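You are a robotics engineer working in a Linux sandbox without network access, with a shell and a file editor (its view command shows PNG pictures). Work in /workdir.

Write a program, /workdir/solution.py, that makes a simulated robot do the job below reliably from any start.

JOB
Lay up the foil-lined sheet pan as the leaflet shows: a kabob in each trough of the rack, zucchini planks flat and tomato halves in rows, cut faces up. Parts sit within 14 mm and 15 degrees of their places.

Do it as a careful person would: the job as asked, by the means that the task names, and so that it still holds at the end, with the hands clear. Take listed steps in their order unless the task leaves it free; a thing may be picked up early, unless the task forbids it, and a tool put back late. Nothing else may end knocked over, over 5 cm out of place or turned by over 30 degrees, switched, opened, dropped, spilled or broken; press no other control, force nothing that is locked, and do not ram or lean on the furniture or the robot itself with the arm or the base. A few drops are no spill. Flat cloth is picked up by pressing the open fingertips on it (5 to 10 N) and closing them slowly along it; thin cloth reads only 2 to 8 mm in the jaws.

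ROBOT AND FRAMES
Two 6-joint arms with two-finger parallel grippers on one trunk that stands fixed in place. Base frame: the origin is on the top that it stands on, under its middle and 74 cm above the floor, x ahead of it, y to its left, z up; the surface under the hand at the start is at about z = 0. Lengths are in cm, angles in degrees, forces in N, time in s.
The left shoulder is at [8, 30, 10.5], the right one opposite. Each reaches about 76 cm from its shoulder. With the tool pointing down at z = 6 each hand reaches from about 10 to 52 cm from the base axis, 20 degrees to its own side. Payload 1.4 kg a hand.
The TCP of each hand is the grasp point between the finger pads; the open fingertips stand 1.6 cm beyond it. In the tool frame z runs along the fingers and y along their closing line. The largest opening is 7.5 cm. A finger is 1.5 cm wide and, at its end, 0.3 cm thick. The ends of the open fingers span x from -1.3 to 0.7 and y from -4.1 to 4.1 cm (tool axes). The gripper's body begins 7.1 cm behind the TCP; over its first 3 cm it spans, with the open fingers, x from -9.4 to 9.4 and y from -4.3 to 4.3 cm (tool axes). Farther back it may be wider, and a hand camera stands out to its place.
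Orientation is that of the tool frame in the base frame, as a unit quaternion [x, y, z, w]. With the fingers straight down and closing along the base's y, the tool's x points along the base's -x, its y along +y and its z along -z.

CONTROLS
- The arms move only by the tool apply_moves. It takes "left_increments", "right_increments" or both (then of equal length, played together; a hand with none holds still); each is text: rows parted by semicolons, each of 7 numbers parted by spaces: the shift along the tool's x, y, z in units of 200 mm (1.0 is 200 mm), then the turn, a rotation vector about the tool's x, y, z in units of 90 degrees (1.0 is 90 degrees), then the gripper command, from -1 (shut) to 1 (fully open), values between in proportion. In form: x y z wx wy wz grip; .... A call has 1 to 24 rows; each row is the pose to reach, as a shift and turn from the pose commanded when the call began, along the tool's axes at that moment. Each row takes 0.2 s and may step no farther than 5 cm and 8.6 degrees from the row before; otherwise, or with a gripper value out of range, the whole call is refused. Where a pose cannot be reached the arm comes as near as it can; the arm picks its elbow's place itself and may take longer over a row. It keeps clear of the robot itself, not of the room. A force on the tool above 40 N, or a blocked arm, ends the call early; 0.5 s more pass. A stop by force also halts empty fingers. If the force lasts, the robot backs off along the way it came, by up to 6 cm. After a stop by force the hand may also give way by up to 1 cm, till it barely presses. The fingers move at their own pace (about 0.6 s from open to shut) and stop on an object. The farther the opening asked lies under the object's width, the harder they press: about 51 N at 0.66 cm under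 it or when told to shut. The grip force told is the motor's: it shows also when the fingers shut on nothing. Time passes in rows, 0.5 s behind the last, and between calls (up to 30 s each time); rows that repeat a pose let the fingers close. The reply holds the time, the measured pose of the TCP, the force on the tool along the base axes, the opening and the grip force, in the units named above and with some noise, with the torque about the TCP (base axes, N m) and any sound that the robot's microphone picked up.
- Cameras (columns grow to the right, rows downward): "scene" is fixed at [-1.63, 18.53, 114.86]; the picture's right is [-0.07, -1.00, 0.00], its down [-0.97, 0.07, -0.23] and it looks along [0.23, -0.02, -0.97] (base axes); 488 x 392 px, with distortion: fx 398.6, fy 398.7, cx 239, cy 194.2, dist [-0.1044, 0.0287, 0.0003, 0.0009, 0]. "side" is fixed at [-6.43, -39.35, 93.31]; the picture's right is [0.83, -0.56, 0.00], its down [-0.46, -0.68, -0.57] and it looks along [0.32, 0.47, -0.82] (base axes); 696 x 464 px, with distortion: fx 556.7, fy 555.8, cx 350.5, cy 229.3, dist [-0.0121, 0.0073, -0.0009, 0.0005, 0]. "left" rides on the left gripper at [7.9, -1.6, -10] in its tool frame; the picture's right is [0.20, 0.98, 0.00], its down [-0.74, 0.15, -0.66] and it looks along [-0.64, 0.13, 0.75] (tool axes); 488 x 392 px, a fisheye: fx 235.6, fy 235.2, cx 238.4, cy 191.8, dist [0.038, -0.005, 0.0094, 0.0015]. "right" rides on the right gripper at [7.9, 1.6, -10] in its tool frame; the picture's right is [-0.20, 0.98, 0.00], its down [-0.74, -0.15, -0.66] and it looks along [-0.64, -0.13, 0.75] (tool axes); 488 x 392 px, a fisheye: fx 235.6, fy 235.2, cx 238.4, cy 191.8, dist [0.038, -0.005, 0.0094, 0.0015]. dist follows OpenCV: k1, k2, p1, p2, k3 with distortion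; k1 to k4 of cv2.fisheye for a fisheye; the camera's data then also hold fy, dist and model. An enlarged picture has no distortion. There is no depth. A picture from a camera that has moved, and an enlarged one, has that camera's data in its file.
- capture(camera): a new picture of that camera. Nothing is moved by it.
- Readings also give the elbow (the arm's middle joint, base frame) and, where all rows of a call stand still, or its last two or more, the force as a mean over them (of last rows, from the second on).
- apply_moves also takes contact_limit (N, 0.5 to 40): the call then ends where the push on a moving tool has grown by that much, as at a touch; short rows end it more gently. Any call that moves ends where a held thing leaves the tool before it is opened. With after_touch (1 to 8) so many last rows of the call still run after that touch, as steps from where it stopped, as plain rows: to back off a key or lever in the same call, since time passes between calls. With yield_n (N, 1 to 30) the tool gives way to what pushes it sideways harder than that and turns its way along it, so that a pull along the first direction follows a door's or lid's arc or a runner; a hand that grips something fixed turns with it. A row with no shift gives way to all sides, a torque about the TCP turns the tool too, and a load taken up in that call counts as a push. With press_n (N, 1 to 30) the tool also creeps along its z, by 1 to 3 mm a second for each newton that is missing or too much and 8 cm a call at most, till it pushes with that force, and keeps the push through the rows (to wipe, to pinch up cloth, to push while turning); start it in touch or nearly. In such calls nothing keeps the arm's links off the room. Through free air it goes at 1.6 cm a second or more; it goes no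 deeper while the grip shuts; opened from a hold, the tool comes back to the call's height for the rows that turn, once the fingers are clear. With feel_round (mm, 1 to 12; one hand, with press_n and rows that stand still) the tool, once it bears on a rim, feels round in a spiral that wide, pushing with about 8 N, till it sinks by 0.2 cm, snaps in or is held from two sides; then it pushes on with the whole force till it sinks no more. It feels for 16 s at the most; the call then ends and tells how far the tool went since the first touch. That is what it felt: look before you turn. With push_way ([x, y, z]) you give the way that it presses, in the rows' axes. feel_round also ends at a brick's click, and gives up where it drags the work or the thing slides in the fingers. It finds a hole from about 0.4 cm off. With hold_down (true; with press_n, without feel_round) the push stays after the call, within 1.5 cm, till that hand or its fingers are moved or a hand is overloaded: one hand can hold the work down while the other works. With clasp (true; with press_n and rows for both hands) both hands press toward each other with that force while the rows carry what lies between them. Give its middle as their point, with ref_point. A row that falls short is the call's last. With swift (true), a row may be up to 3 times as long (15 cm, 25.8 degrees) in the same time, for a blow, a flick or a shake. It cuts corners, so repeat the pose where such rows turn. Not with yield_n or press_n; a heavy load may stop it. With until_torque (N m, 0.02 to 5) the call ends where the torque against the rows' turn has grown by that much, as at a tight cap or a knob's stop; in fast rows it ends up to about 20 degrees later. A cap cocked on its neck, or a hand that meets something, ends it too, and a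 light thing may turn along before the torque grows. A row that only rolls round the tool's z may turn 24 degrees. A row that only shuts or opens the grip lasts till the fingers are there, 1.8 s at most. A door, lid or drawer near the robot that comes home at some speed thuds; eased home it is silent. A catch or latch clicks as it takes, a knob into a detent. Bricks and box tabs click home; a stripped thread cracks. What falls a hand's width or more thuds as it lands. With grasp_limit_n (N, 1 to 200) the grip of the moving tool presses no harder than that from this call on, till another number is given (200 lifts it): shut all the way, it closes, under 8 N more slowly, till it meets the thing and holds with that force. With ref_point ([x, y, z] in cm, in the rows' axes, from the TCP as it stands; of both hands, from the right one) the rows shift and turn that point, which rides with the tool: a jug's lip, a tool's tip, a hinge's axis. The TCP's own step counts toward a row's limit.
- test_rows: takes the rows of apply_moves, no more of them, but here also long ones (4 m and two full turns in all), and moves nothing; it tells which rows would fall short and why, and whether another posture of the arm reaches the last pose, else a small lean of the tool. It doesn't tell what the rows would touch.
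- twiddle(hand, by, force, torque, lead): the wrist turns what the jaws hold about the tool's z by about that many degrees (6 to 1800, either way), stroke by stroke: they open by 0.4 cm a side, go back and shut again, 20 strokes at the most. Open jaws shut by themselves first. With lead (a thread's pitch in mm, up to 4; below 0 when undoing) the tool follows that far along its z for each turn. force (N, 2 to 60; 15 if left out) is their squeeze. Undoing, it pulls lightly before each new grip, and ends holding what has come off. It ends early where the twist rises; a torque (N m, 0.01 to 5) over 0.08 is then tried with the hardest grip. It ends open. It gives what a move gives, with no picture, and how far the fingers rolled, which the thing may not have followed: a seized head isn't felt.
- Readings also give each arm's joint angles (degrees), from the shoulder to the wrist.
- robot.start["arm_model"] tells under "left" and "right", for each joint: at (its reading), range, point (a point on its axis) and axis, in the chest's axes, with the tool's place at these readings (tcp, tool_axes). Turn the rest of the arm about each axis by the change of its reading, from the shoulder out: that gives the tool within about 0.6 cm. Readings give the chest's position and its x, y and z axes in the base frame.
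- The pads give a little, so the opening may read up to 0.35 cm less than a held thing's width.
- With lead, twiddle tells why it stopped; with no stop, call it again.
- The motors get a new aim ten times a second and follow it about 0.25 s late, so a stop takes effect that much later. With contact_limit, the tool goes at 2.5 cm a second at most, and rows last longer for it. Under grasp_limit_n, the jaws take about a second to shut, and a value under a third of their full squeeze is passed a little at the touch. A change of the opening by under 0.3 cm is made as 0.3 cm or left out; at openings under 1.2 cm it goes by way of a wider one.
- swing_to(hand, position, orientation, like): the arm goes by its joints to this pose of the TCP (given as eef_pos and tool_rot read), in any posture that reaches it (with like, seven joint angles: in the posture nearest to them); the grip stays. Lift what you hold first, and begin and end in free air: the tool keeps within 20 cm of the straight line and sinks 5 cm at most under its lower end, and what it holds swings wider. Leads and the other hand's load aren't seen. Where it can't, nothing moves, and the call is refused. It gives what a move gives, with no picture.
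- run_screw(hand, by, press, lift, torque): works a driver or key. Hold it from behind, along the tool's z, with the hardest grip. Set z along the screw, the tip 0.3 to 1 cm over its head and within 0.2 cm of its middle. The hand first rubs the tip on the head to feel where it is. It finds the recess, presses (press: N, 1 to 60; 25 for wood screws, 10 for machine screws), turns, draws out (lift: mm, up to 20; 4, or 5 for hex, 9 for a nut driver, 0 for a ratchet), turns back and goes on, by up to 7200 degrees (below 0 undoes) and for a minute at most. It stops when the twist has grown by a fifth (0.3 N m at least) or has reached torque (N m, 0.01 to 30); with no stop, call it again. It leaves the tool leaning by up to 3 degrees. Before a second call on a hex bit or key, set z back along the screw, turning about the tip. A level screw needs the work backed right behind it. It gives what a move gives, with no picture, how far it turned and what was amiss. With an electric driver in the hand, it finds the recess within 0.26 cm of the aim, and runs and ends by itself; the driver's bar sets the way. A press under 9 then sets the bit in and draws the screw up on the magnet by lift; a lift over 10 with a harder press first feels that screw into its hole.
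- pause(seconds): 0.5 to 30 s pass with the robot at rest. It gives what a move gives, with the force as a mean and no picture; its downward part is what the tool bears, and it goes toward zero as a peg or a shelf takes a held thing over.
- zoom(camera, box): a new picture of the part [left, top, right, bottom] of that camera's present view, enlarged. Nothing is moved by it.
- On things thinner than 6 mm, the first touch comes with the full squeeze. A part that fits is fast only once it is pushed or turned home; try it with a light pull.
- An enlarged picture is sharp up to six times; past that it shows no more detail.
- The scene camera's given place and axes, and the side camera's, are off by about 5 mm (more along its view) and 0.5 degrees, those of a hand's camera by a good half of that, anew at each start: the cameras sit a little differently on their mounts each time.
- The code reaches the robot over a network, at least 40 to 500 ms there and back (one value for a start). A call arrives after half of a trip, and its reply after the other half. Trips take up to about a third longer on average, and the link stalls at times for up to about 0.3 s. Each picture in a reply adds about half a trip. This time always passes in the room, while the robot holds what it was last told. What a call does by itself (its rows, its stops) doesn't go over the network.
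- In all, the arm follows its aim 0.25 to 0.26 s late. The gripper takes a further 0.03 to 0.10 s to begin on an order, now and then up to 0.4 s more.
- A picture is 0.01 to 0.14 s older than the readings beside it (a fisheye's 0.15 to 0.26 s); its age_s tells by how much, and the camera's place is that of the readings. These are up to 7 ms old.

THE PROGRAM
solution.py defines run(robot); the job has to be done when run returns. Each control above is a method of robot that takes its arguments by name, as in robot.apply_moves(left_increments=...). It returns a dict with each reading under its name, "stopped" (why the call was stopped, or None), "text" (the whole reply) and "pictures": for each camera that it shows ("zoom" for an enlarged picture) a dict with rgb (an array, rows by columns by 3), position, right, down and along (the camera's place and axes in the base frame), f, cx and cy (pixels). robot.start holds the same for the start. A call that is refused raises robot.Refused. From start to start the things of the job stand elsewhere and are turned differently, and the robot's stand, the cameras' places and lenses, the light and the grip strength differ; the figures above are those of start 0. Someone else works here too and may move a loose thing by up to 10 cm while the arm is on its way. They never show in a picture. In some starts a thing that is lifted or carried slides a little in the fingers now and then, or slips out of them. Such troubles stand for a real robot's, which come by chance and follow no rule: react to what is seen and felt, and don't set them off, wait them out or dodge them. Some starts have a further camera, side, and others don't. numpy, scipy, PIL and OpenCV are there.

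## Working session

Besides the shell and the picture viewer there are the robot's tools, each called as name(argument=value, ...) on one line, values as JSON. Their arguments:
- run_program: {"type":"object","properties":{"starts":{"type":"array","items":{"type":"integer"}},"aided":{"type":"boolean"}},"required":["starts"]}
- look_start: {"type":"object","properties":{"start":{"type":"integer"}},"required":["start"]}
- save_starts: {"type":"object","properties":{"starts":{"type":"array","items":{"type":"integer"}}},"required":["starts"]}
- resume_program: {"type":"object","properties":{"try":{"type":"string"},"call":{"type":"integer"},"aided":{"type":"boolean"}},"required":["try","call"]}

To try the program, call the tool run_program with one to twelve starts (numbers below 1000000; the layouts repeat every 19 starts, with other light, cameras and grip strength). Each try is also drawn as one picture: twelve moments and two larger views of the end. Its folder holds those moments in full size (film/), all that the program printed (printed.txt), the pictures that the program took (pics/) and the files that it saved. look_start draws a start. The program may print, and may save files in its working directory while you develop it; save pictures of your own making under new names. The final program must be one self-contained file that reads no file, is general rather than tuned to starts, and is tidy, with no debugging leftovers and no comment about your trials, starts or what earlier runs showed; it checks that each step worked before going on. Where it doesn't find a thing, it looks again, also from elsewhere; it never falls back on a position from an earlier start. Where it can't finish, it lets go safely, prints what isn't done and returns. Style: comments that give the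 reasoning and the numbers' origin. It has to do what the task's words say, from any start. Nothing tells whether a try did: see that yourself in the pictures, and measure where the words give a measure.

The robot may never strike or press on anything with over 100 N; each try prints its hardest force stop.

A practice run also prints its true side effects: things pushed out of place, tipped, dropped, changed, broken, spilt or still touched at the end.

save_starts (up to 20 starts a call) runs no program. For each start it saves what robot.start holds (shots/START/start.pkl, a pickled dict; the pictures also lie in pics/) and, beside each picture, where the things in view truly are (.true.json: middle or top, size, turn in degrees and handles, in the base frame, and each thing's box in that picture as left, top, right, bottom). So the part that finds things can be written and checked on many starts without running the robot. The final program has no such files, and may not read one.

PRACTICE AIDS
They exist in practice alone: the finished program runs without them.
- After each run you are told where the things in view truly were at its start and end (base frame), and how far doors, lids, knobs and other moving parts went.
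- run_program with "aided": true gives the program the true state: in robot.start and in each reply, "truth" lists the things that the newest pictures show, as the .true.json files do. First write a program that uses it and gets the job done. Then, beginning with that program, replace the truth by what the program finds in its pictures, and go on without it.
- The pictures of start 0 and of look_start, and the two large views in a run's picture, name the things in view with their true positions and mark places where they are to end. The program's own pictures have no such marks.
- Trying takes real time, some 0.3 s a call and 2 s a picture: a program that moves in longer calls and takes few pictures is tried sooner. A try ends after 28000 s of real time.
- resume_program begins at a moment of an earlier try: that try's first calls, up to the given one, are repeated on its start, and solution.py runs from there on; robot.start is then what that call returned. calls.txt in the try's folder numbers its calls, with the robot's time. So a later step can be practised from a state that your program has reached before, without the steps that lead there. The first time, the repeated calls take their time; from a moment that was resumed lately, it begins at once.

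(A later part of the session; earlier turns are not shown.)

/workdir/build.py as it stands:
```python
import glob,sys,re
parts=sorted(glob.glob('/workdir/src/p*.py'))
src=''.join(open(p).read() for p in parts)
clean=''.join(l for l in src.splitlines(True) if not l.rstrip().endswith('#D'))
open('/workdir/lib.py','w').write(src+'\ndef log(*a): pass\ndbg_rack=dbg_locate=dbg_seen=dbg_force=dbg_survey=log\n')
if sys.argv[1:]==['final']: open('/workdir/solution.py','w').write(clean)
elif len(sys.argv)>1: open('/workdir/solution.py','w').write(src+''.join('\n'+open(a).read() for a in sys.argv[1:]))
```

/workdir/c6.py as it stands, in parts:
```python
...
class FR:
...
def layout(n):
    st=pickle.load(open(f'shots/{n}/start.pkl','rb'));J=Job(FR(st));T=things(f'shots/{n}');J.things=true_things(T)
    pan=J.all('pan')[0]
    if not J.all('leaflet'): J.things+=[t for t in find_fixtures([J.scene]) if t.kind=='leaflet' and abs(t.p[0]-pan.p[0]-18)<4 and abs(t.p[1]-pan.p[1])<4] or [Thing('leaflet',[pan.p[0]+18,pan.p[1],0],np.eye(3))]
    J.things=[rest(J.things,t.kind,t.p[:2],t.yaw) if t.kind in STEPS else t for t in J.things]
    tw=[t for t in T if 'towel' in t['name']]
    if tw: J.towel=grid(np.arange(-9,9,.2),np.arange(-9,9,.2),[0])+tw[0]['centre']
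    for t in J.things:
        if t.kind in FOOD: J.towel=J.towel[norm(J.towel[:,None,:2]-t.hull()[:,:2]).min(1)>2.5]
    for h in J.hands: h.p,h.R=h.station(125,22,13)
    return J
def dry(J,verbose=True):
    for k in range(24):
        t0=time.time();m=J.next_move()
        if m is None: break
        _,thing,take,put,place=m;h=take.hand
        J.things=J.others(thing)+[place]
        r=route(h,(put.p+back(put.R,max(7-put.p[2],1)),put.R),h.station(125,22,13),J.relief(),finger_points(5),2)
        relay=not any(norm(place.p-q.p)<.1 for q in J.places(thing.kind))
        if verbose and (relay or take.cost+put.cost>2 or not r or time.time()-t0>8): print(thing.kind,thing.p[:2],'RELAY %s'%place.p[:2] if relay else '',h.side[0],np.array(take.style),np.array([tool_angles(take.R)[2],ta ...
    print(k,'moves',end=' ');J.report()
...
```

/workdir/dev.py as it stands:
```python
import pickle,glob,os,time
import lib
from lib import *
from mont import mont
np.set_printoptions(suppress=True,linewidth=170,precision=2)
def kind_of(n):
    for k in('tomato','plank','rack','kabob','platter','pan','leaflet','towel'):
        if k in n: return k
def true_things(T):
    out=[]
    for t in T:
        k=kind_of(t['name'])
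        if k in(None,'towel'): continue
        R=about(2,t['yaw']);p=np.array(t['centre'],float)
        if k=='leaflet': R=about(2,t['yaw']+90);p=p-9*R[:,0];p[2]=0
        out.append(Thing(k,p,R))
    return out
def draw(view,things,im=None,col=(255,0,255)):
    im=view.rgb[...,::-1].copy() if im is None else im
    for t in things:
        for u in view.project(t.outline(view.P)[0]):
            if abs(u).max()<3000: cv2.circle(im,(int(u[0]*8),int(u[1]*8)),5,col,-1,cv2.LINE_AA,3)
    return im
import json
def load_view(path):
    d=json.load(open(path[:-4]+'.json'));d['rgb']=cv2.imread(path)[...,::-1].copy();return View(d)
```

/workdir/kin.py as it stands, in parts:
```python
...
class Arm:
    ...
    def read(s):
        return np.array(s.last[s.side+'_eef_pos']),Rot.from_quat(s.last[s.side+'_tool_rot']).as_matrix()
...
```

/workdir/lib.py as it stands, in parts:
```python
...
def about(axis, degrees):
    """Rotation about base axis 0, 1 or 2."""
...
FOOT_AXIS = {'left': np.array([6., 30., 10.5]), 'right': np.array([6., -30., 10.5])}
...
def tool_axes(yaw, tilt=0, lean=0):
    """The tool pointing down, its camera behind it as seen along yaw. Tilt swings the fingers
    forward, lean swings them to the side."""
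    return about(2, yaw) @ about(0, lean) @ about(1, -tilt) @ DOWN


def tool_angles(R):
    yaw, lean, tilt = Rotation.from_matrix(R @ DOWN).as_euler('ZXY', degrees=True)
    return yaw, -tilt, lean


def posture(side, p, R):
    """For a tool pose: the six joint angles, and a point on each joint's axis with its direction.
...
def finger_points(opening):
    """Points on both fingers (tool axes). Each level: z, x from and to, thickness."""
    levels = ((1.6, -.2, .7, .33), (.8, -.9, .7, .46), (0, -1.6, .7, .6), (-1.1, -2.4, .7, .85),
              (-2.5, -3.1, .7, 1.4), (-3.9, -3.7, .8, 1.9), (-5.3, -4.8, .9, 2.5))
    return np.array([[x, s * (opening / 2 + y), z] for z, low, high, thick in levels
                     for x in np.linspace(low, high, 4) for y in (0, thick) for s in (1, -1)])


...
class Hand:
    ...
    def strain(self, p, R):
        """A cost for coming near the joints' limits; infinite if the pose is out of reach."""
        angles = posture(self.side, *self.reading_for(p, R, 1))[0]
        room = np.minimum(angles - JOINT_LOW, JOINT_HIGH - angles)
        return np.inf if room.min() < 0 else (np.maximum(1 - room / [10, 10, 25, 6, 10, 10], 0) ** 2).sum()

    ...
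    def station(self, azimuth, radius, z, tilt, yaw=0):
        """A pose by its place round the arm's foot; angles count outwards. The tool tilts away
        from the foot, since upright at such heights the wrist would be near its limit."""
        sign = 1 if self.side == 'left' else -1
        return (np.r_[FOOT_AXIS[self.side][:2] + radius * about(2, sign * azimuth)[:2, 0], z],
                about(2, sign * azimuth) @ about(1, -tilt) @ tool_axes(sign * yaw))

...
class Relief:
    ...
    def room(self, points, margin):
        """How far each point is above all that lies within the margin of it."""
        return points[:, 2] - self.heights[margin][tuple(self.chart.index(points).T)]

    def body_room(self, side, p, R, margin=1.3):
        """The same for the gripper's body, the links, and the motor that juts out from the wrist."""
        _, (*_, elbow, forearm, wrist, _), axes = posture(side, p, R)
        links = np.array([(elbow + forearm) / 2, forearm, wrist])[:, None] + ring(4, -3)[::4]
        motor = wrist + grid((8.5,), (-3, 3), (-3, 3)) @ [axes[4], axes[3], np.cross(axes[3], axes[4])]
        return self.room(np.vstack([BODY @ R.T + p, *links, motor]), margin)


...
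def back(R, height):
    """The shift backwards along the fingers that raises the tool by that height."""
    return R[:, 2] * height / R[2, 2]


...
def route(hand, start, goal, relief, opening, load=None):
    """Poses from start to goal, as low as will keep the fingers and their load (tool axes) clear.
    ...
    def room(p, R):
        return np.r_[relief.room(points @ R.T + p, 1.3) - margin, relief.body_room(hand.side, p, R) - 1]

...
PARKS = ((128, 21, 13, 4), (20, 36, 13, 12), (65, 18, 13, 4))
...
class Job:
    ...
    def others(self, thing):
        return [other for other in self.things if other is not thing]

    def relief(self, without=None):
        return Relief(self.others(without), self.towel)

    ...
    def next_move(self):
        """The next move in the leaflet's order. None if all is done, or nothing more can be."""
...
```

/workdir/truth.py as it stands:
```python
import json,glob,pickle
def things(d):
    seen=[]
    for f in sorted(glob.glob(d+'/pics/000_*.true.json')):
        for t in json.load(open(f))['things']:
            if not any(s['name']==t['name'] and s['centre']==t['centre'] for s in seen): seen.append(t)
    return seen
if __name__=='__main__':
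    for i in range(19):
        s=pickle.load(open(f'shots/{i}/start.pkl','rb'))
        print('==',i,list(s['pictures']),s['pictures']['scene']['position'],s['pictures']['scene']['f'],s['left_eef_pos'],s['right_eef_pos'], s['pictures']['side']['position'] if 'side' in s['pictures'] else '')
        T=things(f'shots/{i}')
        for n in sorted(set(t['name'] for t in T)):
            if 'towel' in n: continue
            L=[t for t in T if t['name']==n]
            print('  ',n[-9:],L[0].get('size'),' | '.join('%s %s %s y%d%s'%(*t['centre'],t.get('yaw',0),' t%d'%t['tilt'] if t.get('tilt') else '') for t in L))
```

```bash
cd /workdir; cat src/p5*.py
```

```text
# ---------------------------------------------------------------- planning

class Relief:
    """How high everything on the counter stands, for keeping the hand clear of it."""

    def __init__(self, things, towel):
        self.chart = chart = Chart(.2)
        points = chart.points(0)
        z = floor_at(things, points)
        for thing in things:
            if thing.kind == 'leaflet':
                x, y, _ = np.moveaxis(thing.local(points), -1, 0)
                z[(x > 0) & (np.abs(y) < 21)] = np.minimum(x * 1.75 + .5, 27)[(x > 0) & (np.abs(y) < 21)]
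                z[x > 20.5] = 99                        # it stands with its back to the wall
            elif thing.kind == 'rack':
                x, y, _ = np.moveaxis(thing.local(points), -1, 0)
                inside = (np.abs(x) < 6.2) & (np.abs(y) < 9.4)
                z[inside & (np.abs(y[..., None] - ROWS).min(-1) < 1.65)] = thing.p[2] + RIM_Z
                z[inside & (np.abs(x) > 5.9)] = thing.p[2] + 1.3
        for thing in things:
            if thing.kind in FOOD:
                area = chart.paint(thing.hull())
                z[area] = np.maximum(z[area], thing.hull()[:, 2].max())
        cloth = np.zeros(chart.shape, np.uint8)
        cloth[tuple(chart.index(towel).T)] = 1
        cloth = cv2.dilate(cloth, chart.disc(.8))       # the crumpled towel is 4 cm high, less at its hem
        z = np.maximum(z, cloth * np.minimum(1.5 + 1.5 * chart.cell * cv2.distanceTransform(cloth, cv2.DIST_L2, 3), 4.5))
        # The robot's own base plates, feet and mast, and the wall to its right. That is 63 cm away
        # or more, which the scene camera's error may make 61.
        for foot in FOOT_AXIS.values():
            z[(np.abs(points[..., :2] - foot[:2]) < (4.5, 10.5)).all(-1)] = 3
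            z[norm(points[..., :2] - foot[:2]) < 5.5] = 15
        z[norm(points) < 5] = 40
        z[points[..., 1] < min([-61] + [thing.p[1] - 13 for thing in things if thing.kind in FOOD])] = 99
        self.heights = {margin: cv2.dilate(z.astype(np.float32), chart.disc(margin)) for margin in (.2, .5, 1.3)}

    def room(self, points, margin):
        """How far each point is above all that lies within the margin of it."""
        return points[:, 2] - self.heights[margin][tuple(self.chart.index(points).T)]

    def body_room(self, side, p, R, margin=1.3):
        """The same for the gripper's body, the links, and the motor that juts out from the wrist."""
        _, (*_, elbow, forearm, wrist, _), axes = posture(side, p, R)
        links = np.array([(elbow + forearm) / 2, forearm, wrist])[:, None] + ring(4, -3)[::4]
        motor = wrist + grid((8.5,), (-3, 3), (-3, 3)) @ [axes[4], axes[3], np.cross(axes[3], axes[4])]
        return self.room(np.vstack([BODY @ R.T + p, *links, motor]), margin)


def overlap(a, b, margin):
    """Whether two things come within the margin of each other, seen from above."""
    grown = (a.hull()[:, None] + ring(margin, 0)[::3]).reshape(-1, 3)
    outlines = [cv2.convexHull(points[:, :2].astype(np.float32)) for points in (grown, b.hull())]
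    return cv2.intersectConvexConvex(*outlines)[0] > 0


def crowding(things, spot, margin):
    """The parts that lie on or near the spot; the rack that bears it does not count."""
    return [thing for thing in things if thing.kind in STEPS and overlap(spot, thing, margin)
            and not (thing.kind == 'rack' and spot.p[2] > thing.p[2] + .6)]


# Per kind: the width between the pads, the height above the middle at which they bear (the widest
# part), how far the fingertips may reach past that (best first), and the gaps to try beside it.
GRIPS = {'rack': (3.5, RIM_Z, (1., .7, .45), (.38,)),
         'kabob': (3.1, 0., (.9, .6, .3), (1., .6, .3)),
         'plank': (3.7, .6, (1., .75, .5), (1., .6, .3)),
         'tomato': (4.8, .8, (1.2, .9, .6), (.9, .6, .3))}
TILTS = (0, -10, 10, 18, -20, 25, -30, 31, 36, 40, 44, 47)
LEANS = {'rack': (0,), 'kabob': (0, -8, 8, -15, 15, -22, 22, -28, 28, -33, 33),
         'plank': (0, -7, 7, -14, 14, -20, 20), 'tomato': (0, -7, 7, -13, 13)}
LIFT = 1.5
HOVER = 3.5         # the fingertips then clear any food that lies on the counter or a platter

# What must be the same where a thing is taken and where it is put down: the tool's tilt and lean,
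# where it holds the thing (along and across, from its middle) and how deep the fingers reach.
Style = collections.namedtuple('Style', 'tilt lean along across depth')
# A hand's pose round a thing. With a skew, the closing jaws turn the thing by that angle.
Grasp = collections.namedtuple('Grasp', 'cost hand style p R opening skew')
Plan = collections.namedtuple('Plan', 'cost thing take put place')


def back(R, height):
    """The shift backwards along the fingers that raises the tool by that height."""
    return R[:, 2] * height / R[2, 2]


def grasps(hand, thing, relief, release=False, styles=None, stretch=False):
    """The cheapest grasp of each style for taking the thing, or for letting it go there.

    Upright is best; tilting and leaning the tool lengthens the reach. A kabob is round, so it may
    be put down with another lean than it was taken with; a tomato may be taken from any side.
    With stretch, a long thing may also be taken askew or near one end, and a tomato with a lean.
    """
    kind = thing.kind
    width, level, depths, gaps = GRIPS[kind]
    yaws = range(0, 360, 12) if kind == 'tomato' else (thing.yaw, thing.yaw + 180)
    holds = grid((0, -2.5, 2.5), ROWS[1:3]).tolist() if kind == 'rack' else [(0, 0)]        # its inner troughs
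    leans, skews = LEANS[kind] if stretch or styles or kind != 'tomato' else (0,), (0,)
    if stretch and kind in ('kabob', 'plank'):
        holds, skews = [(x, 0) for x in (0, -1.5, 1.5, -2.8, 2.8)], (0, -18, 18, -32, 32)
    if styles is not None:
        holds = {(style.along, style.across) for style in styles}
    best = {}
    if norm(thing.p - FOOT_AXIS[hand.side]) > 73:
        return best
    for yaw, tilt, lean, hold, skew in itertools.product(yaws, TILTS, leans, holds, skews):
        choices = [Style(tilt, 0 if kind == 'kabob' else lean, *hold, depth) for depth in depths]
        choices = [style for style in choices if styles is None or style in styles]
        if not choices:
            continue
        R = tool_axes(yaw + skew, tilt, lean)
        centre = thing.p + thing.R @ about(2, yaw - thing.yaw) @ [*hold, level] - .1 * R[:, 0]
        # An empty hand comes and goes along its fingers; a load goes straight up and down.
        p = centre - (TIP - depths[0]) * R[:, 2]
        base = hand.strain(p, R)
        if (base == np.inf or hand.strain(p + (HOVER + 1 if release else LIFT) * UP, R) == np.inf
                or hand.strain(p + back(R, HOVER + 1), R) == np.inf):
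            continue
        base += (hand.doubt(p, R) + (tilt / 30) ** 2 + (lean / (14 if kind == 'kabob' else 9)) ** 2
                 + (skew / 20) ** 2 + abs(hold[0]) / 1.5)
        # Askew, the thing is wider between the pads, and their own breadth (2.4) adds to that.
        span = (width + 2.4 * np.sin(np.radians(abs(skew)))) / np.cos(np.radians(skew))
        lowest = (finger_points(width) @ R[2]).reshape(-1, 2).min(0)
        for style in choices:
            p = centre - (TIP - style.depth) * R[:, 2]
            body = relief.body_room(hand.side, p, R, .5).min()
            # Leaning, the higher finger must still reach well below a flat thing's upper edge.
            if body < .4 or (kind != 'kabob' and p[2] + lowest.max() > centre[2] - .3):
                continue
            crowded = ramp(-relief.body_room(hand.side, p, R).min(), -1.5, 0)
            for gap in (.05,) if release else gaps:       # opening, a finger may brush a neighbour
                opening = min(span + 2 * gap, OPEN)
                points = finger_points(opening) @ R.T + p
                tight, roomy = relief.room(points, .2).min(), relief.room(points, .5).min()
                cost = (base + 1.5 * (depths[0] - style.depth) + (0 if release else 1.5 * (gaps[0] - gap) ** 2)
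                        + 2 * max(.35 - tight, 0) + .6 * ramp(-roomy, 0, .5) + crowded)
                if tight > .08 and (style not in best or cost < best[style].cost):
                    best[style] = Grasp(cost, hand, style, p, R, opening, skew)
    return best


def cheapest(by_style, count):
    return sorted(by_style, key=lambda style: by_style[style].cost)[:count]


def least_cost(options):
    return min((option.cost for option in options), default=np.inf)


def lifted(thing):
    """The thing as it is let go: just above its seat, so that it is never pressed on it."""
    return Thing(thing.kind, thing.p + (.3 if thing.kind == 'kabob' else .15) * UP, thing.R)


def release_pose(held, grasp, place, relief):
    """The planned pose for letting go, corrected for how the thing truly lies in the fingers."""
    hand, goal = grasp.hand, lifted(place)
    yaw = 0 if held.kind == 'tomato' else wrap(place.yaw - heading(grasp.R @ held.R[:, 0]), 180)
    level = about(2, yaw) @ grasp.R
    axes = level @ held.R
    # A slant of a few degrees is within the error of measuring it; a kabob's roll does not matter.
    slant = np.cross(axes[:, 2], place.R[:, 2])
    if held.kind == 'kabob':
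        slant = np.cross(axes[:, 0], place.R[:, 0]) * np.sign(axes[:, 0] @ place.R[:, 0])
    slant *= ramp(np.degrees(norm(slant)), *((1.5, 3) if held.kind == 'rack' else (4, 8)))
    for share in (1, .6, .3, 0):
        R = turn(share * slant) @ level
        p = goal.p - R @ held.p
        p[2] += goal.hull()[:, 2].min() - (held.hull() @ R.T + p)[:, 2].min()
        if (max(hand.strain(p, R), hand.strain(p + HOVER * UP, R)) < np.inf and relief.body_room(hand.side, p, R, .5).min() > .3
                and relief.room(finger_points(hand.width + .1) @ R.T + p, .2).min() > 0):
            break
    return p, R


def free_spots(things, relief, thing, near):
    """Places off the pan, on flat ground, where the thing would have room all round; nearest first."""
    spots = grid(np.arange(14, 54, 2.5), np.arange(-45, 60, 2.5))
    round_it = rounded(*(HULL[thing.kind][:, :2].max(0) + .4), 1, 0)
    round_it = np.vstack([(round_it + np.roll(round_it, 1, 0)) / 2, round_it]) * np.array([.3, .65, 1])[:, None, None]
    for xy in spots[np.argsort(norm(spots - near[:2]))]:
        for yaw in (0,) if thing.kind == 'tomato' else (90, 0, 45, 135):
            spot = rest(things, thing.kind, xy, yaw)
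            below = round_it.reshape(-1, 3) @ spot.R.T + spot.p - HALF_HEIGHT[thing.kind] * UP
            if (below[0, 2] < .45 and relief.room(below, 1.3).min() > -.05 and norm(spot.p - thing.p) > 3
                    and not any(pan.kind == 'pan' and overlap(spot, pan, .1) for pan in things)):
                yield spot


def plans(hands, things, relief, thing, place, suits=bool):
    """Ways to move the thing towards its place, best first.

    What no hand can take and put in one go, or only awkwardly, is first set down within easy
    reach of the hand that suits its place. With no place given, it is just put out of the way,
    on a spot that `suits`.
    """
    def pairs(takes, puts, target, extra=0):
        return [Plan(takes[style].cost + puts[style].cost + extra, thing, takes[style], puts[style], target)
                for style in takes if style in puts]

    for stretch in (False, True):
        takes = {hand: grasps(hand, thing, relief, stretch=stretch) for hand in hands}
        easiest = min(least_cost(takes[hand].values()) for hand in hands)
        if easiest < 3:
            break
    if easiest == np.inf:
        return []
    found, near = [], thing.p
    if place is not None:
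        puts = {hand: grasps(hand, lifted(place), relief, True) for hand in hands}
        found = [plan for hand in hands for plan in pairs(takes[hand], puts[hand], place)]
        finisher = min(hands, key=lambda hand: least_cost(puts[hand].values()))
        if not puts[finisher]:
            return []
        away = thing.p - FOOT_AXIS[finisher.side]
        near = FOOT_AXIS[finisher.side] + 28 * away / norm(away)
    if least_cost(found) > easiest + 2:
        relays = []
        for spot in itertools.islice(filter(suits, free_spots(things, relief, thing, near)), 200):
            onward = 0
            if place is not None:
                again = grasps(finisher, spot, relief, False, cheapest(puts[finisher], 3))
                onward = 1.2 + least_cost(pairs(again, puts[finisher], place))
            for hand in hands if onward < np.inf else ():
                there = grasps(hand, lifted(spot), relief, True, cheapest(takes[hand], 4))
                relays += pairs(takes[hand], there, spot, onward)
            if len(relays) > 30:
                break
        found += relays
    return sorted(found, key=lambda plan: plan.cost)


def thinned(poses, count):
    """That many of the poses, evenly spread and ending with the last."""
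    return [poses[k * (len(poses) - 1) // count] for k in range(1, count + 1)]


def route(hand, start, goal, relief, opening, load=None):
    """Poses from start to goal, as low as will keep the fingers and their load (tool axes) clear.

    The hand swings round its arm's foot, which keeps the wrist within its range. At each end it
    may first rise, draw in or out, or step aside, to get clear of the leaflet, a wall or the foot.
    """
    foot, points, margin = FOOT_AXIS[hand.side], finger_points(opening), 2.
    if load is not None:
        # Food goes low, in case it slips. The rack may pull the wrist down by 1 cm, and a slant
        # of 3 degrees lowers its far end by 0.6 cm more.
        points, margin = np.vstack([points, load.hull()]), 2.6 if load.kind == 'rack' else 1.3

    def polar(p, R):
        azimuth = heading(p - foot)
        yaw, tilt, lean = tool_angles(R)
        return np.array([azimuth, norm((p - foot)[:2]), p[2], wrap(yaw - azimuth), tilt, lean])

    def pose(azimuth, radius, z, yaw, tilt, lean):
        return np.r_[foot[:2] + radius * about(2, azimuth)[:2, 0], z], tool_axes(azimuth + yaw, tilt, lean)

    def room(p, R):
        return np.r_[relief.room(points @ R.T + p, 1.3) - margin, relief.body_room(hand.side, p, R) - 1]

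    def leg(a, b, least=0, spared=0):
        change = np.abs(b - a)
        count = 1 + int(max(np.hypot(np.radians(change[0]) * max(a[1], b[1]), norm(change[1:3])) / 1.7,
                            (abs(b[0] + b[3] - a[0] - a[3]) + norm(change[4:])) / 3.2))
        for k in sorted(range(1, count + 1), key=lambda k: k * .618 % 1):       # scattered, to fail early
            p, R = pose(*(a + (b - a) * k / count))
            if (room(p, R) < least).any() or (k > spared and hand.strain(p, R) == np.inf):
                return None
        return [pose(*(a + (b - a) * k / count)) for k in range(count + 1)]

    ends = [polar(*start), polar(*goal)]

    @functools.lru_cache(None)
    def way_out(which, rise, radius, aside):
        end = ends[which]
        radius = radius or end[1]
        # The tool may tilt less where it is drawn in or out, and the arm can rise only when it is.
        upright = min(radius / end[1], end[1] / radius) ** 2
        via = np.r_[end[0] + aside, radius, end[2] + rise, end[3], end[4:] * upright]
        if room(*pose(*via)).min() < 0:
            return None
        # Points that begin close to something may stay as close, but come no closer.
        least, raised = np.minimum(room(*pose(*end)), 0) - .05, end + [0, 0, rise, 0, 0, 0]
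        poses = leg(end, via, least, 1)
        if not poses:
            up = leg(end, raised, least, 1)
            onward = up and leg(raised, via, least)
            poses = onward and up + onward[1:]
        return poses and (via, poses)

    def effort(which, rise, radius, aside):
        return rise + (1 + abs(radius - ends[which][1]) / 8 if radius else 0) + abs(aside) / 5

    options = list(itertools.product((0, 1, 2, 3.5, 5, 8), (0, 46, 38, 30, 23, 17), (0, -15, 15)))
    for first, last in sorted(itertools.product(options, options), key=lambda two: effort(0, *two[0]) + effort(1, *two[1])):
        if way_out(0, *first) and way_out(1, *last):
            (a, out), (b, home) = way_out(0, *first), way_out(1, *last)
            middle = leg(a, b)
            if middle:
                return out[1:] + middle[1:] + home[-2:0:-1] + [goal]
    return None
```

```bash
cd /workdir; cat src/p6*.py
```

```text
# ---------------------------------------------------------------- the job

# Places in the pan's frame (x away from the robot, y to the left), measured off the leaflet's
# drawing "from above". The kabobs' places are the rack's troughs.
PLACES = {'rack': [(0, 8.5)],
          'plank': [(x, -3.65) for x in (7.4, 2.47, -2.47, -7.4)],
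          'tomato': [(x, -11.8) for x in (6.5, 0, -6.5)]}
COUNT = {'rack': 1, 'kabob': 4, 'plank': 4, 'tomato': 3}
# The grip's least opening and its force (N). Food dents from 7 N, and the jaws pass a low limit
# at the touch; an opening 0.6 cm under the width bounds that, and still lets a loss be felt.
SQUEEZE = {'rack': (2.6, 30), 'kabob': (2.5, 5), 'plank': (3.1, 5)}
TOUCH = 8           # N; well above what the joints' friction shows in a slow move
# Where the arms wait (see Hand.station): behind the work, or else ahead, or spread to either side.
PARKS = ((128, 21, 13, 4), (20, 36, 13, 12), (65, 18, 13, 4))
ROUNDS = 60         # twelve moves do the job; the rest is for relays and mishaps


class Job:
    def __init__(self, robot):
        self.robot = robot
        self.hands = [Hand(robot, side) for side in ('left', 'right')]
        self.scene = View(robot.start['pictures']['scene'])
        self.things, self.towel = [], np.zeros((0, 3))
        self.expected = []                              # the things as they were before this survey
        self.moves = collections.Counter()              # made so far for each step
        self.failed = []                                # where the things lay whose moves went wrong
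        self.refuted = np.zeros((0, 3))                 # where a close look did not find the thing
        self.close_view = None                          # that look, if it ended the last move
        self.hindered = None                            # the thing for which the last move made room

    def all(self, kind):
        return [thing for thing in self.things if thing.kind == kind]

    def others(self, thing):
        return [other for other in self.things if other is not thing]

    def relief(self, without=None):
        return Relief(self.others(without), self.towel)

    def failed_before(self, thing):
        return any(norm(spot - thing.p) < 2 for spot in self.failed)

    # ---- looking

    def zoom(self, centre, half):
        """An enlarged scene picture of the counter round the centre."""
        uv = self.scene.project(np.c_[grid((-1, 1), (-1, 1)) * half + centre, np.full(4, 2.)])
        frame = np.array(self.scene.free.shape[::-1])
        size = frame * min((np.ptp(uv, axis=0) / frame).max(), 1)
        corner = np.clip((uv.min(0) + uv.max(0) - size) / 2, 0, frame - size)
        box = [int(value) for value in (*corner, *(corner + size))]
        return View(self.robot.zoom(camera='scene', box=box)['pictures']['zoom'])

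    def overview(self, park):
        self.park_both(park)
        return [self.zoom((x, y), (24, 28)) for x in (14, 52) for y in (-36, 6, 48)]

    def survey(self):
        """Finds everything afresh."""
        views = self.overview(PARKS[0])
        self.expected, self.things = self.things, []
        self.towel = self.note(views)
        if self.close_view is not None:
            self.note([self.close_view])
            self.close_view = None

    def credible(self, thing):
        """Food rates 0.45 to 0.9, least where the foil mirrors it. The towel's red checks rate up to
        0.25 from afar and 0.5 from near by."""
        if (norm(np.vstack([self.towel, self.refuted])[:, :2] - thing.p[:2]) < 2).any():
            return thing.quality > .6
        expected = any(other.kind == thing.kind and norm(other.p - thing.p) < 1.2 for other in self.expected)
        return thing.quality > (.22 if expected else .36)

    def note(self, views):
        """Adds what the views show and is not known yet. Returns the points that the towel covers."""
        if not self.all('pan'):
            self.things = find_fixtures(views)
        for expected in [] if self.all('rack') else [thing for thing in self.expected if thing.kind == 'rack'] + [None]:
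            # A close picture of where the rack should be, or else of wherever it seems to be.
            rough = expected or find_rack(views, self.things, Chart(.2, (0, -24), (64, 76)), range(0, 180, 3))[0]
            close = self.zoom(rough.p[:2], (15, 15))
            rack, match = find_rack([close], self.things, Chart(.08, rough.p[:2] - 16, rough.p[:2] + 16),
                                    rough.yaw + np.arange(-4, 4.1, .8), expected)
            dbg_rack(self, close, rack, match, self.things)                                    #D
            if match > (1.4 if expected else 1.1):
                self.things.append(rack)
                break
        known = [thing for thing in self.things if thing.kind in FOOD]
        food, towel = find_food(views, self.things, self.credible)
        for thing in food:
            # Off the pan, a thing may have been half hidden and misjudged; a much better sighting wins.
            rivals = [other for other in known if other.covers(thing.p) or thing.covers(other.p)]
            if all(thing.quality > other.quality + .2 and not any(pan.covers(other.p) for pan in self.all('pan'))
                   for other in rivals):
                self.things = [other for other in self.things if other not in rivals] + [thing]
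        dbg_survey(self, views)                                                                #D
        return towel

    def pan_moved(self):
        """Whether the scene camera shows the pan elsewhere now. An arm may hide a good part of it."""
        pan = self.all('pan')[0]
        found = find_fixtures([self.zoom(pan.p[:2], (24, 28))])
        log('  pan check', [np.round(thing.p - pan.p, 1) for thing in found if thing.kind == 'pan'])  #D
        return any(thing.kind == 'pan' and norm(thing.p - pan.p) > .8 for thing in found)

    def other_views(self):
        """Views from elsewhere: with the arms parked differently, then from each hand all round it."""
        for park in PARKS[1:]:
            yield self.overview(park)
        for hand, other in (self.hands, self.hands[::-1]):
            self.park(other)
            for azimuth, (radius, yaw) in itertools.product((-70, -25, 20, 65), ((20, -80), (30, 0))):
                if self.look_from(hand, *hand.station(azimuth, radius, 18, 20, yaw)):
                    view = hand.picture()
                    hand.locate(view, self.things)
                    yield [hand.in_room(view)]

    def search(self, kind):
        """Yields at once, and then, with the arms parked, whenever looking on brings up more of the kind."""
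        yield
        log('SEARCH', kind)                                                                    #D
        for views in self.other_views():
            before = set(self.all(kind))
            self.note(views)
            if set(self.all(kind)) - before:
                self.park_both()
                yield
        self.park_both()

    # ---- moving

    def travel(self, hand, p, R, relief, load=None):
        """Through the air to the pose; with a load it goes slowly."""
        poses = route(hand, hand.pose(), (p, R), relief, hand.width, load)
        if poses is None:
            raise Stopped('there is no clear way')
        hand.follow(poses[1:-1:2] + poses[-1:] if load is None else poses, 3.8 if load is None else 2.2)

    def look_from(self, hand, p, R):
        """Takes the empty hand there, if it can."""
        try:
            self.travel(hand, p, R, self.relief())
        except Stopped:
            return False
        return True

    def park(self, hand, park=PARKS[0]):
        """Takes the hand out of the scene camera's way. If that fails, it only hides a little more."""
        station = hand.station(*park)
        with contextlib.suppress(Stopped):
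            if norm(hand.pose()[0] - station[0]) > 3 and not self.look_from(hand, *station):
                p, R = hand.pose()                      # from a tight spot, the way out is backwards
                hand.follow([(p + back(R, 4), R)], 1.)
                self.travel(hand, *station, self.relief())
            if hand.grip < 1:
                hand.jaws(OPEN)                         # after a grip, the jaws are exact again only from here

    def park_both(self, park=PARKS[0]):
        for hand in self.hands:
            self.park(hand, park)

    def calibrate(self, hand):
        """Looks at the platter and the pan from a few sides, to learn the arm's errors."""
        foot = FOOT_AXIS[hand.side]
        platter = min(self.all('platter') or self.all('pan'), key=lambda thing: norm(thing.p - foot))
        between = (platter.p + self.all('pan')[0].p) / 2
        for centre, yaw, tilt in ((platter.p, 0, 0), (platter.p, 70, 10), (between, 0, 20), (between, -70, 0)):
            away = (centre - foot)[:2]
            p = np.r_[foot[:2] + away * np.clip(norm(away), 24, 38) / norm(away), 10]
            if self.look_from(hand, p, tool_axes(heading(away) + yaw, tilt)):
                hand.locate(hand.picture(), self.things)
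        self.park(hand)

    def take(self, thing, grasp):
        """Picks the thing up. Returns its pose in the tool's frame."""
        hand, kind = grasp.hand, thing.kind
        hand.jaws(grasp.opening)
        self.travel(hand, grasp.p + back(grasp.R, HOVER), grasp.R, self.relief())
        view = hand.picture()
        hand.locate(view, self.things)
        view = hand.in_room(view)
        slack = spread([.2, .2, .1], [1, 1, 1.5]) if kind == 'rack' else spread([.5, .5, .15], [1.5, 1.5, 5])
        if thing.R[2, 2] < .9999:                       # on an edge, its height and tilt are only guessed
            slack = slack + spread([0, 0, .25], [3, 3, 0])
        motion = best_fit(view, [thing], thing.p, slack, 4)[0]
        seen = thing.moved(motion, thing.p)
        support = view.support(seen)[0]
        dbg_seen(hand, view, seen, motion, support)                                            #D
        # The foil's reflections blur a tomato's outline; a long thing keeps half of its outline
        # when it is shifted lengthwise. What was surveyed here twice is just hard to see.
        if support < (.32 if kind == 'tomato' or self.failed_before(thing) else .5):
            self.close_view = view
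            if support < .2:
                self.refuted = np.vstack([self.refuted, thing.p])
            raise Stopped('it is not where it was seen')
        swing = about(2, 0 if kind == 'tomato' else np.degrees(motion[5]))
        p, R = seen.p + swing @ (grasp.p - thing.p), swing @ grasp.R
        hand.arrive(p + back(R, HOVER - 1), R, .2, 1.5)
        hand.arrive(p + back(R, .7), R, .2, 1., contact_limit=TOUCH)
        dbg_force(hand, p + back(R, .7))                                                       #D
        hand.arrive(p, R, .12, .5, contact_limit=TOUCH)
        dbg_force(hand, p)                                                                     #D
        if kind == 'tomato':
            hand.creep(GRIPS[kind][0])
        else:
            hand.jaws(*SQUEEZE[kind])
        log('shut', hand.width, hand.force)                                                    #D
        if not hand.holds():
            raise Stopped('the jaws closed on nothing')
        p, R = hand.pose()
        held = seen.moved(np.r_[np.zeros(5), np.radians(grasp.skew)], p + R[:, 2]).seen_from(p, R)
        held.p[1] = -grasp.style.across                 # the jaws centre it
        hand.follow([(p + LIFT * UP, R), (p + LIFT * UP + back(R, HOVER - LIFT), R)], 1.)
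        return self.inspect(hand, held)[0]

    def inspect(self, hand, held):
        """How the thing lies in the fingers now, and the view with the thing masked out."""
        if not hand.holds():
            raise Stopped('it slipped out of the fingers')
        view = hand.picture()
        guess, pads = Thing(held.kind, held.p + hand.finger_shift(), held.R), hand.finger_shift() + [0, 0, .7]
        slack = spread([.3, .15, .2], [3, 3, 1]) if held.kind == 'rack' else spread([.5, .12, .3], [5, 8, 3])
        motion = best_fit(view, [guess], pads, slack, 6)[0]
        seen = guess.moved(motion, pads)
        support = view.support(seen)[0]
        dbg_seen(hand, view, seen, motion, support)                                            #D
        if support > .4:
            held = Thing(held.kind, seen.p - hand.finger_shift(), seen.R)
        return held, view.masked(seen.hull())

    def put(self, thing, held, grasp, place):
        """Carries the held thing to the place and lets it go there."""
        hand, relief = grasp.hand, self.relief(thing)
        p, R = release_pose(held, grasp, place, relief)
        self.travel(hand, p + HOVER * UP, R, relief, held)
        if not self.failed_before(thing) and self.pan_moved():
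            raise Stopped('the pan has been moved')
        held, view = self.inspect(hand, held)
        hand.locate(view, self.others(thing))
        p, R = release_pose(held, grasp, place, relief)
        hand.arrive(p + (HOVER - .5) * UP, R, .2, 1.5)
        hand.arrive(p + .7 * UP, R, .2, 1., contact_limit=TOUCH)
        dbg_force(hand, p + .7 * UP)                                                           #D
        with contextlib.suppress(Stopped):              # a touch this low is the seat itself
            hand.arrive(p, R, .12, .5, contact_limit=TOUCH)
        dbg_force(hand, p)                                                                     #D
        self.things = self.others(thing) + [place]
        self.let_go(hand)

    def let_go(self, hand):
        """Opens just enough not to touch the neighbours, and draws back along the fingers."""
        hand.jaws(hand.width + .7)
        log('opened', hand.width)                                                              #D
        p, R = hand.pose()
        hand.follow([(p + back(R, max(7 - p[2], 1)), R)], 1.2)

    def carry_out(self, plan):
        """Makes the move. After a mishap the hand ends empty and clear, ready for a new survey."""
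        hand, held = plan.take.hand, None
        try:
            held = self.take(plan.thing, plan.take)
            self.put(plan.thing, held, plan.put, plan.place)
        except Stopped as reason:
            print(f'The {plan.thing.kind} needs another try: {reason}.')
            self.failed.append(plan.thing.p)
            hand.distrust(plan.take.p, plan.take.R)
            if held is not None and hand.holds():
                with contextlib.suppress(Stopped):      # back where it came from
                    return self.put(plan.thing, held, plan.take, plan.thing)
            with contextlib.suppress(Stopped):
                if hand.holds():                        # or at least down onto whatever is below
                    p, R = hand.pose()
                    hand.follow([(np.r_[p[:2], plan.take.p[2]], R)], .5, contact_limit=4)
            with contextlib.suppress(Stopped):
                self.let_go(hand)

    # ---- deciding

    def places(self, kind):
        pan = self.all('pan')[0]
        if kind == 'kabob':
            rack = self.all('rack')[0]
            spots = sorted((rack.p + y * rack.R[:, 1] for y in ROWS), key=lambda p: -p[0])
            return [rest([pan, rack], kind, p[:2], rack.yaw) for p in spots]
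        return [rest([pan], kind, (pan.p + pan.R @ [x, y, 0])[:2], pan.yaw + 90) for x, y in PLACES[kind]]

    def state(self, kind):
        """The step's empty places, far ones first, and its things that are not in place.

        While a step is in hand, its things must lie well within the 1.4 cm and 15 degrees that
        are allowed. Later on, or after some tries, only what is near those limits is mended.
        """
        fussy = self.moves[kind] < COUNT[kind] + 5 and not any(self.moves[later] for later in STEPS[STEPS.index(kind) + 1:])
        shift, degrees = ((.6, 3) if fussy else (1.1, 6)) if kind == 'rack' else ((.8, 9) if fussy else (1.15, 12))

        def fits(thing, place):
            return (norm((thing.p - place.p)[:2]) < shift
                    and (kind == 'tomato' or abs(wrap(thing.yaw - place.yaw, 180)) < degrees))

        places, things = self.places(kind), self.all(kind)
        return ([place for place in places if not any(fits(thing, place) for thing in things)],
                [thing for thing in things if not any(fits(thing, place) for place in places)])

    def way(self, plan):
        """A few poses of the move's way to the thing and of its way on. None if there is no clear one."""
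        hand, take, put = plan.take.hand, plan.take, plan.put
        above = take.p + back(take.R, HOVER), take.R
        there = route(hand, hand.pose(), above, self.relief(), take.opening)
        onward = there and route(hand, above, (put.p + HOVER * UP, put.R), self.relief(plan.thing), take.opening,
                                 plan.thing.seen_from(take.p, take.R))
        # A little lower than planned, since the close look will still shift the grasp.
        return onward and ([*thinned(there, 10), (take.p - .3 * UP, take.R)], [above, *thinned(onward, 10), (put.p, put.R)])

    def choose(self, make_plans, *arguments):
        """The best plan that has a clear way and that the robot would follow.

        A grasp that it would not is dearer from then on, so planning anew brings up other ones.
        """
        first = None
        for _ in range(25):
            options = sorted(make_plans(*arguments), key=lambda plan: plan.cost)[:40]
            for plan, way in zip(options, map(self.way, options)):
                if way:
                    break
            else:
                break
            hand, opening = plan.take.hand, plan.take.opening + .8
            if hand.would_reach(way[0] + way[1], opening):
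                return plan
            refused = plan.put if hand.would_reach(way[0], opening) else plan.take
            log('  doubtful', plan.thing.p, np.array(plan.take.style), np.array(tool_angles(refused.R)), refused is plan.put, plan.cost)  #D
            hand.distrust(refused.p, refused.R)
            first = first or plan
        return first

    def deliveries(self, loose, empty):
        """Plans that bring a loose thing towards an empty place."""
        for thing in loose:
            things = self.others(thing)
            free = [place for place in empty if not crowding(things, place, .2)]
            if free and not (thing.kind == 'rack' and crowding(things, thing, .1)):
                # Filling from the far side, the hand never has to pass over what it has laid.
                place = min(free, key=lambda place: norm(place.p - thing.p))
                place = place if norm(place.p - thing.p) < 4 else free[0]
                for plan in plans(self.hands, things, self.relief(thing), thing, place)[:12]:
                    yield plan._replace(cost=plan.cost + norm(thing.p - place.p) / 10)

    def removals(self, hindrances, spots, margin):
        """Plans that put one of the hindrances aside, clear of the spots."""
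        for thing in hindrances:
            yield from plans(self.hands, self.others(thing), self.relief(thing), thing, None,
                             lambda aside: not crowding(spots, aside, margin + 1))[:4]

    def plan_step(self, empty, loose):
        """The next move of a step: a thing to an empty place, or else a hindrance out of its way."""
        plan = self.choose(self.deliveries, loose, empty)
        for margin, thing in itertools.product((.2, 1.5, 4., 12.), loose):
            if plan is not None:
                break
            spots = [thing] + empty
            near = {other for spot in spots for other in crowding(self.others(thing), spot, margin) if other.kind in FOOD}
            cleared = copy.copy(self)
            cleared.things = [other for other in self.things if other not in near]
            if near and cleared.choose(cleared.deliveries, [thing], empty):
                self.hindered = thing
                plan = self.choose(self.removals, near, spots, margin)
        return plan

    def next_move(self):
        """The next move in the leaflet's order. None if all is done, or nothing more can be."""
        hindered, self.hindered = self.hindered, None
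        if hindered is not None and self.all('rack'):   # it goes first, or its hindrance would come back
            empty, loose = self.state(hindered.kind)
            loose = [thing for thing in loose if norm(thing.p - hindered.p) < 3]
            if empty and loose:
                return self.plan_step(empty, loose)
        for kind in STEPS:
            if self.state(kind)[0]:
                self.moves[kind] += 1
                return next(filter(None, (self.plan_step(*self.state(kind)) for _ in self.search(kind))), None)
        return None

    def work(self):
        for number in range(ROUNDS + 1):
            self.survey()
            if not any(self.all('pan') for _ in self.search('pan')):
                return print('The pan is not to be seen.')
            if number == 0:
                for hand in self.hands:
                    self.calibrate(hand)
                continue
            plan = self.next_move() if number < ROUNDS else None
            if plan is None:
                return
            log('MOVE', plan.thing.kind, plan.thing.p, plan.thing.yaw, '->', plan.place.p, plan.take.hand.side, np.array(plan.take.style), 'lean', tool_angles(plan.take.R)[2], 'skew', plan.take.skew, plan.take.opening, plan.take.cost, plan.put.cost)  #D
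            self.carry_out(plan)

    def report(self):
        ready = self.all('pan') and self.all('rack')
        lacking = {kind: len(self.state(kind)[0]) if ready else COUNT[kind] for kind in STEPS}
        if any(lacking.values()):
            print('Not in place: ' + ', '.join(f'{count} x {kind}' for kind, count in lacking.items() if count))
        else:
            print('The pan is laid up as the leaflet shows.')


def run(robot):
    job = Job(robot)
    job.work()
    job.report()
```

```bash
cd /workdir; python3 - <<'E'
s=open('c6.py').read()
s=s.replace("h.station(125,22,13)","h.station(*PARKS[0])").replace("finger_points(5),2)","5)")
s=s.replace("st=pickle.load(open(f'shots/{n}/start.pkl','rb'));J=Job(FR(st))","st=pickle.load(open(f'shots/{n}/start.pkl','rb'));J=Job(FR(st));J.search=lambda kind:[None]")
open('c6.py','w').write(s)
E
python3 build.py shim.py; (timeout 560 python3 c6.py 0 7 8 > d1.txt 2>&1 &) ; timeout 560 python3 c6.py 12 13 18 > d2.txt 2>&1; sleep 5; cat d1.txt d2.txt
```

```text
== 12
kabob [61.6 50.8]  l [-20.    0.    0.    0.    0.6] [-15.     0.     5.1    2.79   0.89]  1.0
plank [ 41.2 -14.4] RELAY [24.   7.5] r [0. 0. 0. 0. 1.] [0.  0.  5.7 0.  0. ]  2.7
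13 moves The pan is laid up as the leaflet shows.
== 13
kabob [61.5 52.1]  l [36.   0.   0.   0.   0.9] [0.   0.   5.1  1.44 1.8 ]  1.1
12 moves The pan is laid up as the leaflet shows.
== 18
12 moves The pan is laid up as the leaflet shows.
```

```bash
cd /workdir; sleep 20; cat d1.txt; (timeout 560 python3 c6.py 1 2 3 4 5 6 > d3.txt 2>&1 &) ; timeout 560 python3 c6.py 9 10 11 14 15 16 17 > d2.txt 2>&1; sleep 5; cat d3.txt d2.txt
```

```text
== 0
tomato [ 53.8 -11.7]  r [18.   0.   0.   0.   1.2] [0.   0.   6.6  0.36 0.36] NOHOME 3.4
12 moves The pan is laid up as the leaflet shows.
== 7
kabob [57.8 54. ]  l [0.  0.  0.  0.  0.6] [15.    0.    5.1   2.11  0.45]  2.3
kabob [50.7 68.2]  l [-10.    0.    0.    0.    0.6] [15.    0.    4.3   2.2   0.56]  1.7
kabob [41.7 65.7]  l [25.   0.   0.   0.   0.3] [-8.    0.    5.1   2.1   1.59]  1.0
plank [49.3 -8.4] RELAY [21.5 12.5] r [10.  0.  0.  0.  1.] [0.   0.   4.9  0.35 0.11]  3.0
13 moves The pan is laid up as the leaflet shows.
== 8
kabob [52.8 68.3]  l [36.   0.   0.   0.   0.9] [0.   0.   5.1  1.44 1.98]  5.9
kabob [60.9 51.5]  l [0.  0.  0.  0.  0.6] [22.    0.    3.7   4.    0.45]  5.5
plank [ 41.4 -32.3]  r [18.  0.  0.  0.  1.] [0.   0.   4.3  1.69 0.6 ]  2.0
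tomato [60.7 -8.5]  r [36.   0.   0.   0.   1.2] [0.   0.   6.6  1.44 1.44]  2.9
12 moves The pan is laid up as the leaflet shows.
== 1
12 moves The pan is laid up as the leaflet shows.
== 2
kabob [47.3 42.7]  l [0.  0.  0.  0.  0.9] [0.  0.  5.1 0.  0. ]  9.8
kabob [40.6 59. ]  l [0.  0.  0.  0.  0.9] [0.  0.  5.1 0.  0. ]  9.3
kabob [60.  34.3]  l [31.   0.   0.   0.   0.9] [-8.   18.    4.64  3.42  1.43]  8.8
kabob [68.8 40.6]  l [0.  0.  0.  0.  0.3] [-33.     0.     3.7    7.89   0.9 ]  3.9
tomato [ 66.3 -26.8]  r [36.   0.   0.   0.   1.2] [0.   0.   6.6  1.44 1.44]  2.6
12 moves The pan is laid up as the leaflet shows.
== 3
tomato [ 59.1 -30.4]  r [-20.    0.    0.    0.    1.2] [0.   0.   6.6  0.86 0.44] NOHOME 4.1
12 moves The pan is laid up as the leaflet shows.
== 4
12 moves The pan is laid up as the leaflet shows.
== 5
plank [ 16.2 -28.3]  r [0. 7. 0. 0. 1.] [7.   0.   5.7  2.09 0.6 ]  1.0
tomato [ 65.5 -31. ]  r [31.   0.   0.   0.   1.2] [0.   0.   6.6  1.36 1.07]  1.7
12 moves The pan is laid up as the leaflet shows.
== 6
kabob [61.6 33.5]  l [0.  0.  0.  0.  0.6] [15.    0.    5.1   1.85  0.45]  1.1
tomato [ 59.3 -38.4]  r [-20.    0.    0.    0.    1.2] [0.   0.   6.6  0.58 0.44] NOHOME 3.7
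12 moves The pan is laid up as the leaflet shows.
== 9
12 moves The pan is laid up as the leaflet shows.
== 10
12 moves The pan is laid up as the leaflet shows.
== 11
12 moves The pan is laid up as the leaflet shows.
== 14
kabob [63.1 39.7]  l [25.   0.   0.   0.   0.6] [ -8.   -18.     6.04   3.38   1.14]  5.0
tomato [ 62.9 -20.8]  r [31.   0.   0.   0.   1.2] [0.   0.   6.6  1.07 1.07]  2.5
12 moves The pan is laid up as the leaflet shows.
== 15
plank [ 61.6 -32.1] RELAY [16.5  7.5] r [-20.   0.   0.   0.   1.] [  0.   -18.     6.67   1.81   0.47]  4.1
13 moves The pan is laid up as the leaflet shows.
== 16
kabob [58.7 38.8]  l [-10.    0.    0.    0.    0.6] [-15.     0.     5.1    2.04   0.56]  1.3
tomato [ 67.7 -19.5]  r [40.   0.   0.   0.   1.2] [0.   0.   6.6  1.85 1.78]  2.4
12 moves The pan is laid up as the leaflet shows.
== 17
plank [ 22.8 -47.6]  r [0.   0.   0.   0.   0.75] [0.   0.   4.3  1.65 0.5 ]  1.1
11 moves Not in place: 1 x tomato
```

```bash
cd /workdir; cat > c7.py <<'E'
from c6 import *
import sys
np.set_printoptions(precision=1,suppress=True,linewidth=200)
for n in map(int,sys.argv[1:]):
    J=layout(n)
    for k in range(24):
        m=J.next_move()
        if m is None: break
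        _,thing,take,put,place=m;h=take.hand
        J.things=J.others(thing)+[place]
        st=(put.p+back(put.R,max(7-put.p[2],1)),put.R)
        r=route(h,st,h.station(*PARKS[0]),J.relief(),5)
        if not r:
            rel=J.relief()
            print(n,thing.kind,thing.p,'put',put.p,np.array(tool_angles(put.R)),'take',np.array(tool_angles(take.R)))
            print(' strain',h.strain(*st),posture(h.side,*st)[0],'body',rel.body_room(h.side,*st).min())
            ps=h.station(*PARKS[0]);print(' park',ps[0],h.strain(*ps),posture(h.side,*ps)[0],rel.body_room(h.side,*ps).min())
            for az in range(-40,130,10):
                print(az,[ (r_, bool(h.strain(*h.station(az,r_,13,4))<np.inf), round(float(rel.body_room(h.side,*h.station(az,r_,13,4)).min()))) for r_ in (17,21,23,30)])
E
timeout 500 python3 c7.py 0
```

```text
0 tomato [ 53.8 -11.7   1.1] put [19.5  7.1  2.9] [24. 18.  0.] take [-0. 18.  0.]
 strain 0.0 [ 72.5  20.9  91.5  55.5 -13.4 -47.1] body 10.66066101611812
 park [ -6.9 -46.5  13. ] 0.0 [-128.    -7.6  110.    73.6   -0.     0. ] 17.624070763961765
-40 [(17, True, 9), (21, True, 19), (23, True, 19), (30, True, 19)]
-30 [(17, True, 9), (21, True, 18), (23, True, 18), (30, True, 19)]
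-20 [(17, True, 9), (21, True, 18), (23, True, 18), (30, True, 18)]
-10 [(17, True, 9), (21, True, 18), (23, True, 18), (30, True, 18)]
0 [(17, True, 9), (21, True, 16), (23, True, 16), (30, True, 16)]
10 [(17, True, 9), (21, True, 15), (23, True, 15), (30, True, 15)]
20 [(17, True, 9), (21, True, 15), (23, True, 15), (30, True, 15)]
30 [(17, True, 9), (21, True, 15), (23, True, 15), (30, True, 15)]
40 [(17, True, 9), (21, True, 15), (23, True, 15), (30, True, 15)]
50 [(17, True, 9), (21, True, 15), (23, True, 15), (30, True, -79)]
60 [(17, True, 9), (21, True, -71), (23, True, -79), (30, True, -79)]
70 [(17, True, 9), (21, True, -71), (23, True, -79), (30, True, -79)]
80 [(17, True, 9), (21, True, -79), (23, True, -79), (30, True, -79)]
90 [(17, True, 9), (21, True, -79), (23, True, -79), (30, True, -79)]
100 [(17, True, 9), (21, True, -79), (23, True, -79), (30, True, -79)]
110 [(17, True, 9), (21, True, -71), (23, True, -79), (30, True, -79)]
120 [(17, True, 9), (21, True, -71), (23, True, -79), (30, True, -79)]
```

```bash
cd /workdir; cat > c8.py <<'E'
from c6 import *
import sys
np.set_printoptions(precision=1,suppress=True,linewidth=200)
J=layout(0)
for k in range(24):
    m=J.next_move()
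    if m is None: break
    _,thing,take,put,place=m;h=take.hand
    J.things=J.others(thing)+[place]
    st=(put.p+back(put.R,max(7-put.p[2],1)),put.R)
    r=route(h,st,h.station(*PARKS[0]),J.relief(),5)
    if not r:
        pickle.dump((J.things,J.towel,st),open('nohome.pkl','wb'));break
rel=J.relief();foot=FOOT_AXIS[h.side]
def pose(azimuth, radius, z, yaw, tilt, lean):
    return np.r_[foot[:2] + radius * about(2, azimuth)[:2, 0], z], tool_axes(azimuth + yaw, tilt, lean)
for az in (72,57,30,0,-30,-50,-70,-90,-110,-128):
  for rad in (17,19):
    f=(az+128)/200
    p,R=pose(az,rad,8+5*(1-f),-48*f,3,0)
    print(az,rad,h.strain(p,R),posture(h.side,p,R)[0],rel.body_room(h.side,p,R).min().round(1),(rel.room(finger_points(5)@R.T+p,1.3)-2).min().round(1))
E
timeout 500 python3 c8.py
```

```text
72 17 0.0 [ 64.3 -17.1 128.8  66.   -1.9 -40.3] 12.8 3.2
72 19 0.0 [ 65.  -12.4 125.4  64.7  -2.  -41. ] 12.8 3.2
57 17 0.0 [ 49.8 -16.9 127.8  66.7  -1.8 -37.2] 13.2 3.5
57 19 0.0 [ 50.5 -12.3 124.4  65.5  -1.8 -37.8] 13.2 3.6
30 17 0.0 [ 23.8 -16.6 126.1  68.   -1.6 -31.7] 13.8 4.2
30 19 0.0 [ 24.3 -12.  122.7  66.8  -1.6 -32.2] 14.4 4.2
0 17 0.0 [ -5.1 -16.3 124.2  69.4  -1.3 -25.6] 12.1 5.3
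0 19 0.0 [ -4.7 -11.7 120.8  68.3  -1.3 -26. ] 12.1 5.3
-30 17 0.0 [-34.  -16.  122.3  70.9  -1.  -19.5] 3.3 2.4
-30 19 0.0 [-33.6 -11.5 118.9  69.8  -1.  -19.9] 12.6 2.4
-50 17 0.0 [-53.2 -15.9 121.   72.   -0.8 -15.5] 3.8 2.9
-50 19 0.0 [-52.9 -11.4 117.6  70.9  -0.8 -15.8] 13.1 2.9
-70 17 0.0 [-72.4 -15.8 119.8  73.   -0.6 -11.5] 4.3 5.8
-70 19 0.0 [-72.2 -11.3 116.4  71.9  -0.6 -11.7] -73.2 4.7
-90 17 0.0 [-91.6 -15.7 118.6  74.1  -0.4  -7.6] 8.5 8.4
-90 19 0.0 [-91.4 -11.2 115.2  73.   -0.4  -7.7] -72.6 8.4
-110 17 0.0 [-110.7  -15.6  117.4   75.2   -0.2   -3.6] 17.3 8.9
-110 19 0.0 [-110.7  -11.1  114.    74.1   -0.2   -3.6] -72.1 8.9
-128 17 0.0 [-128.   -15.5  116.3   76.2   -0.     0. ] 17.8 9.4
-128 19 0.0 [-128.   -11.1  113.    75.1   -0.     0. ] 17.8 9.4
```

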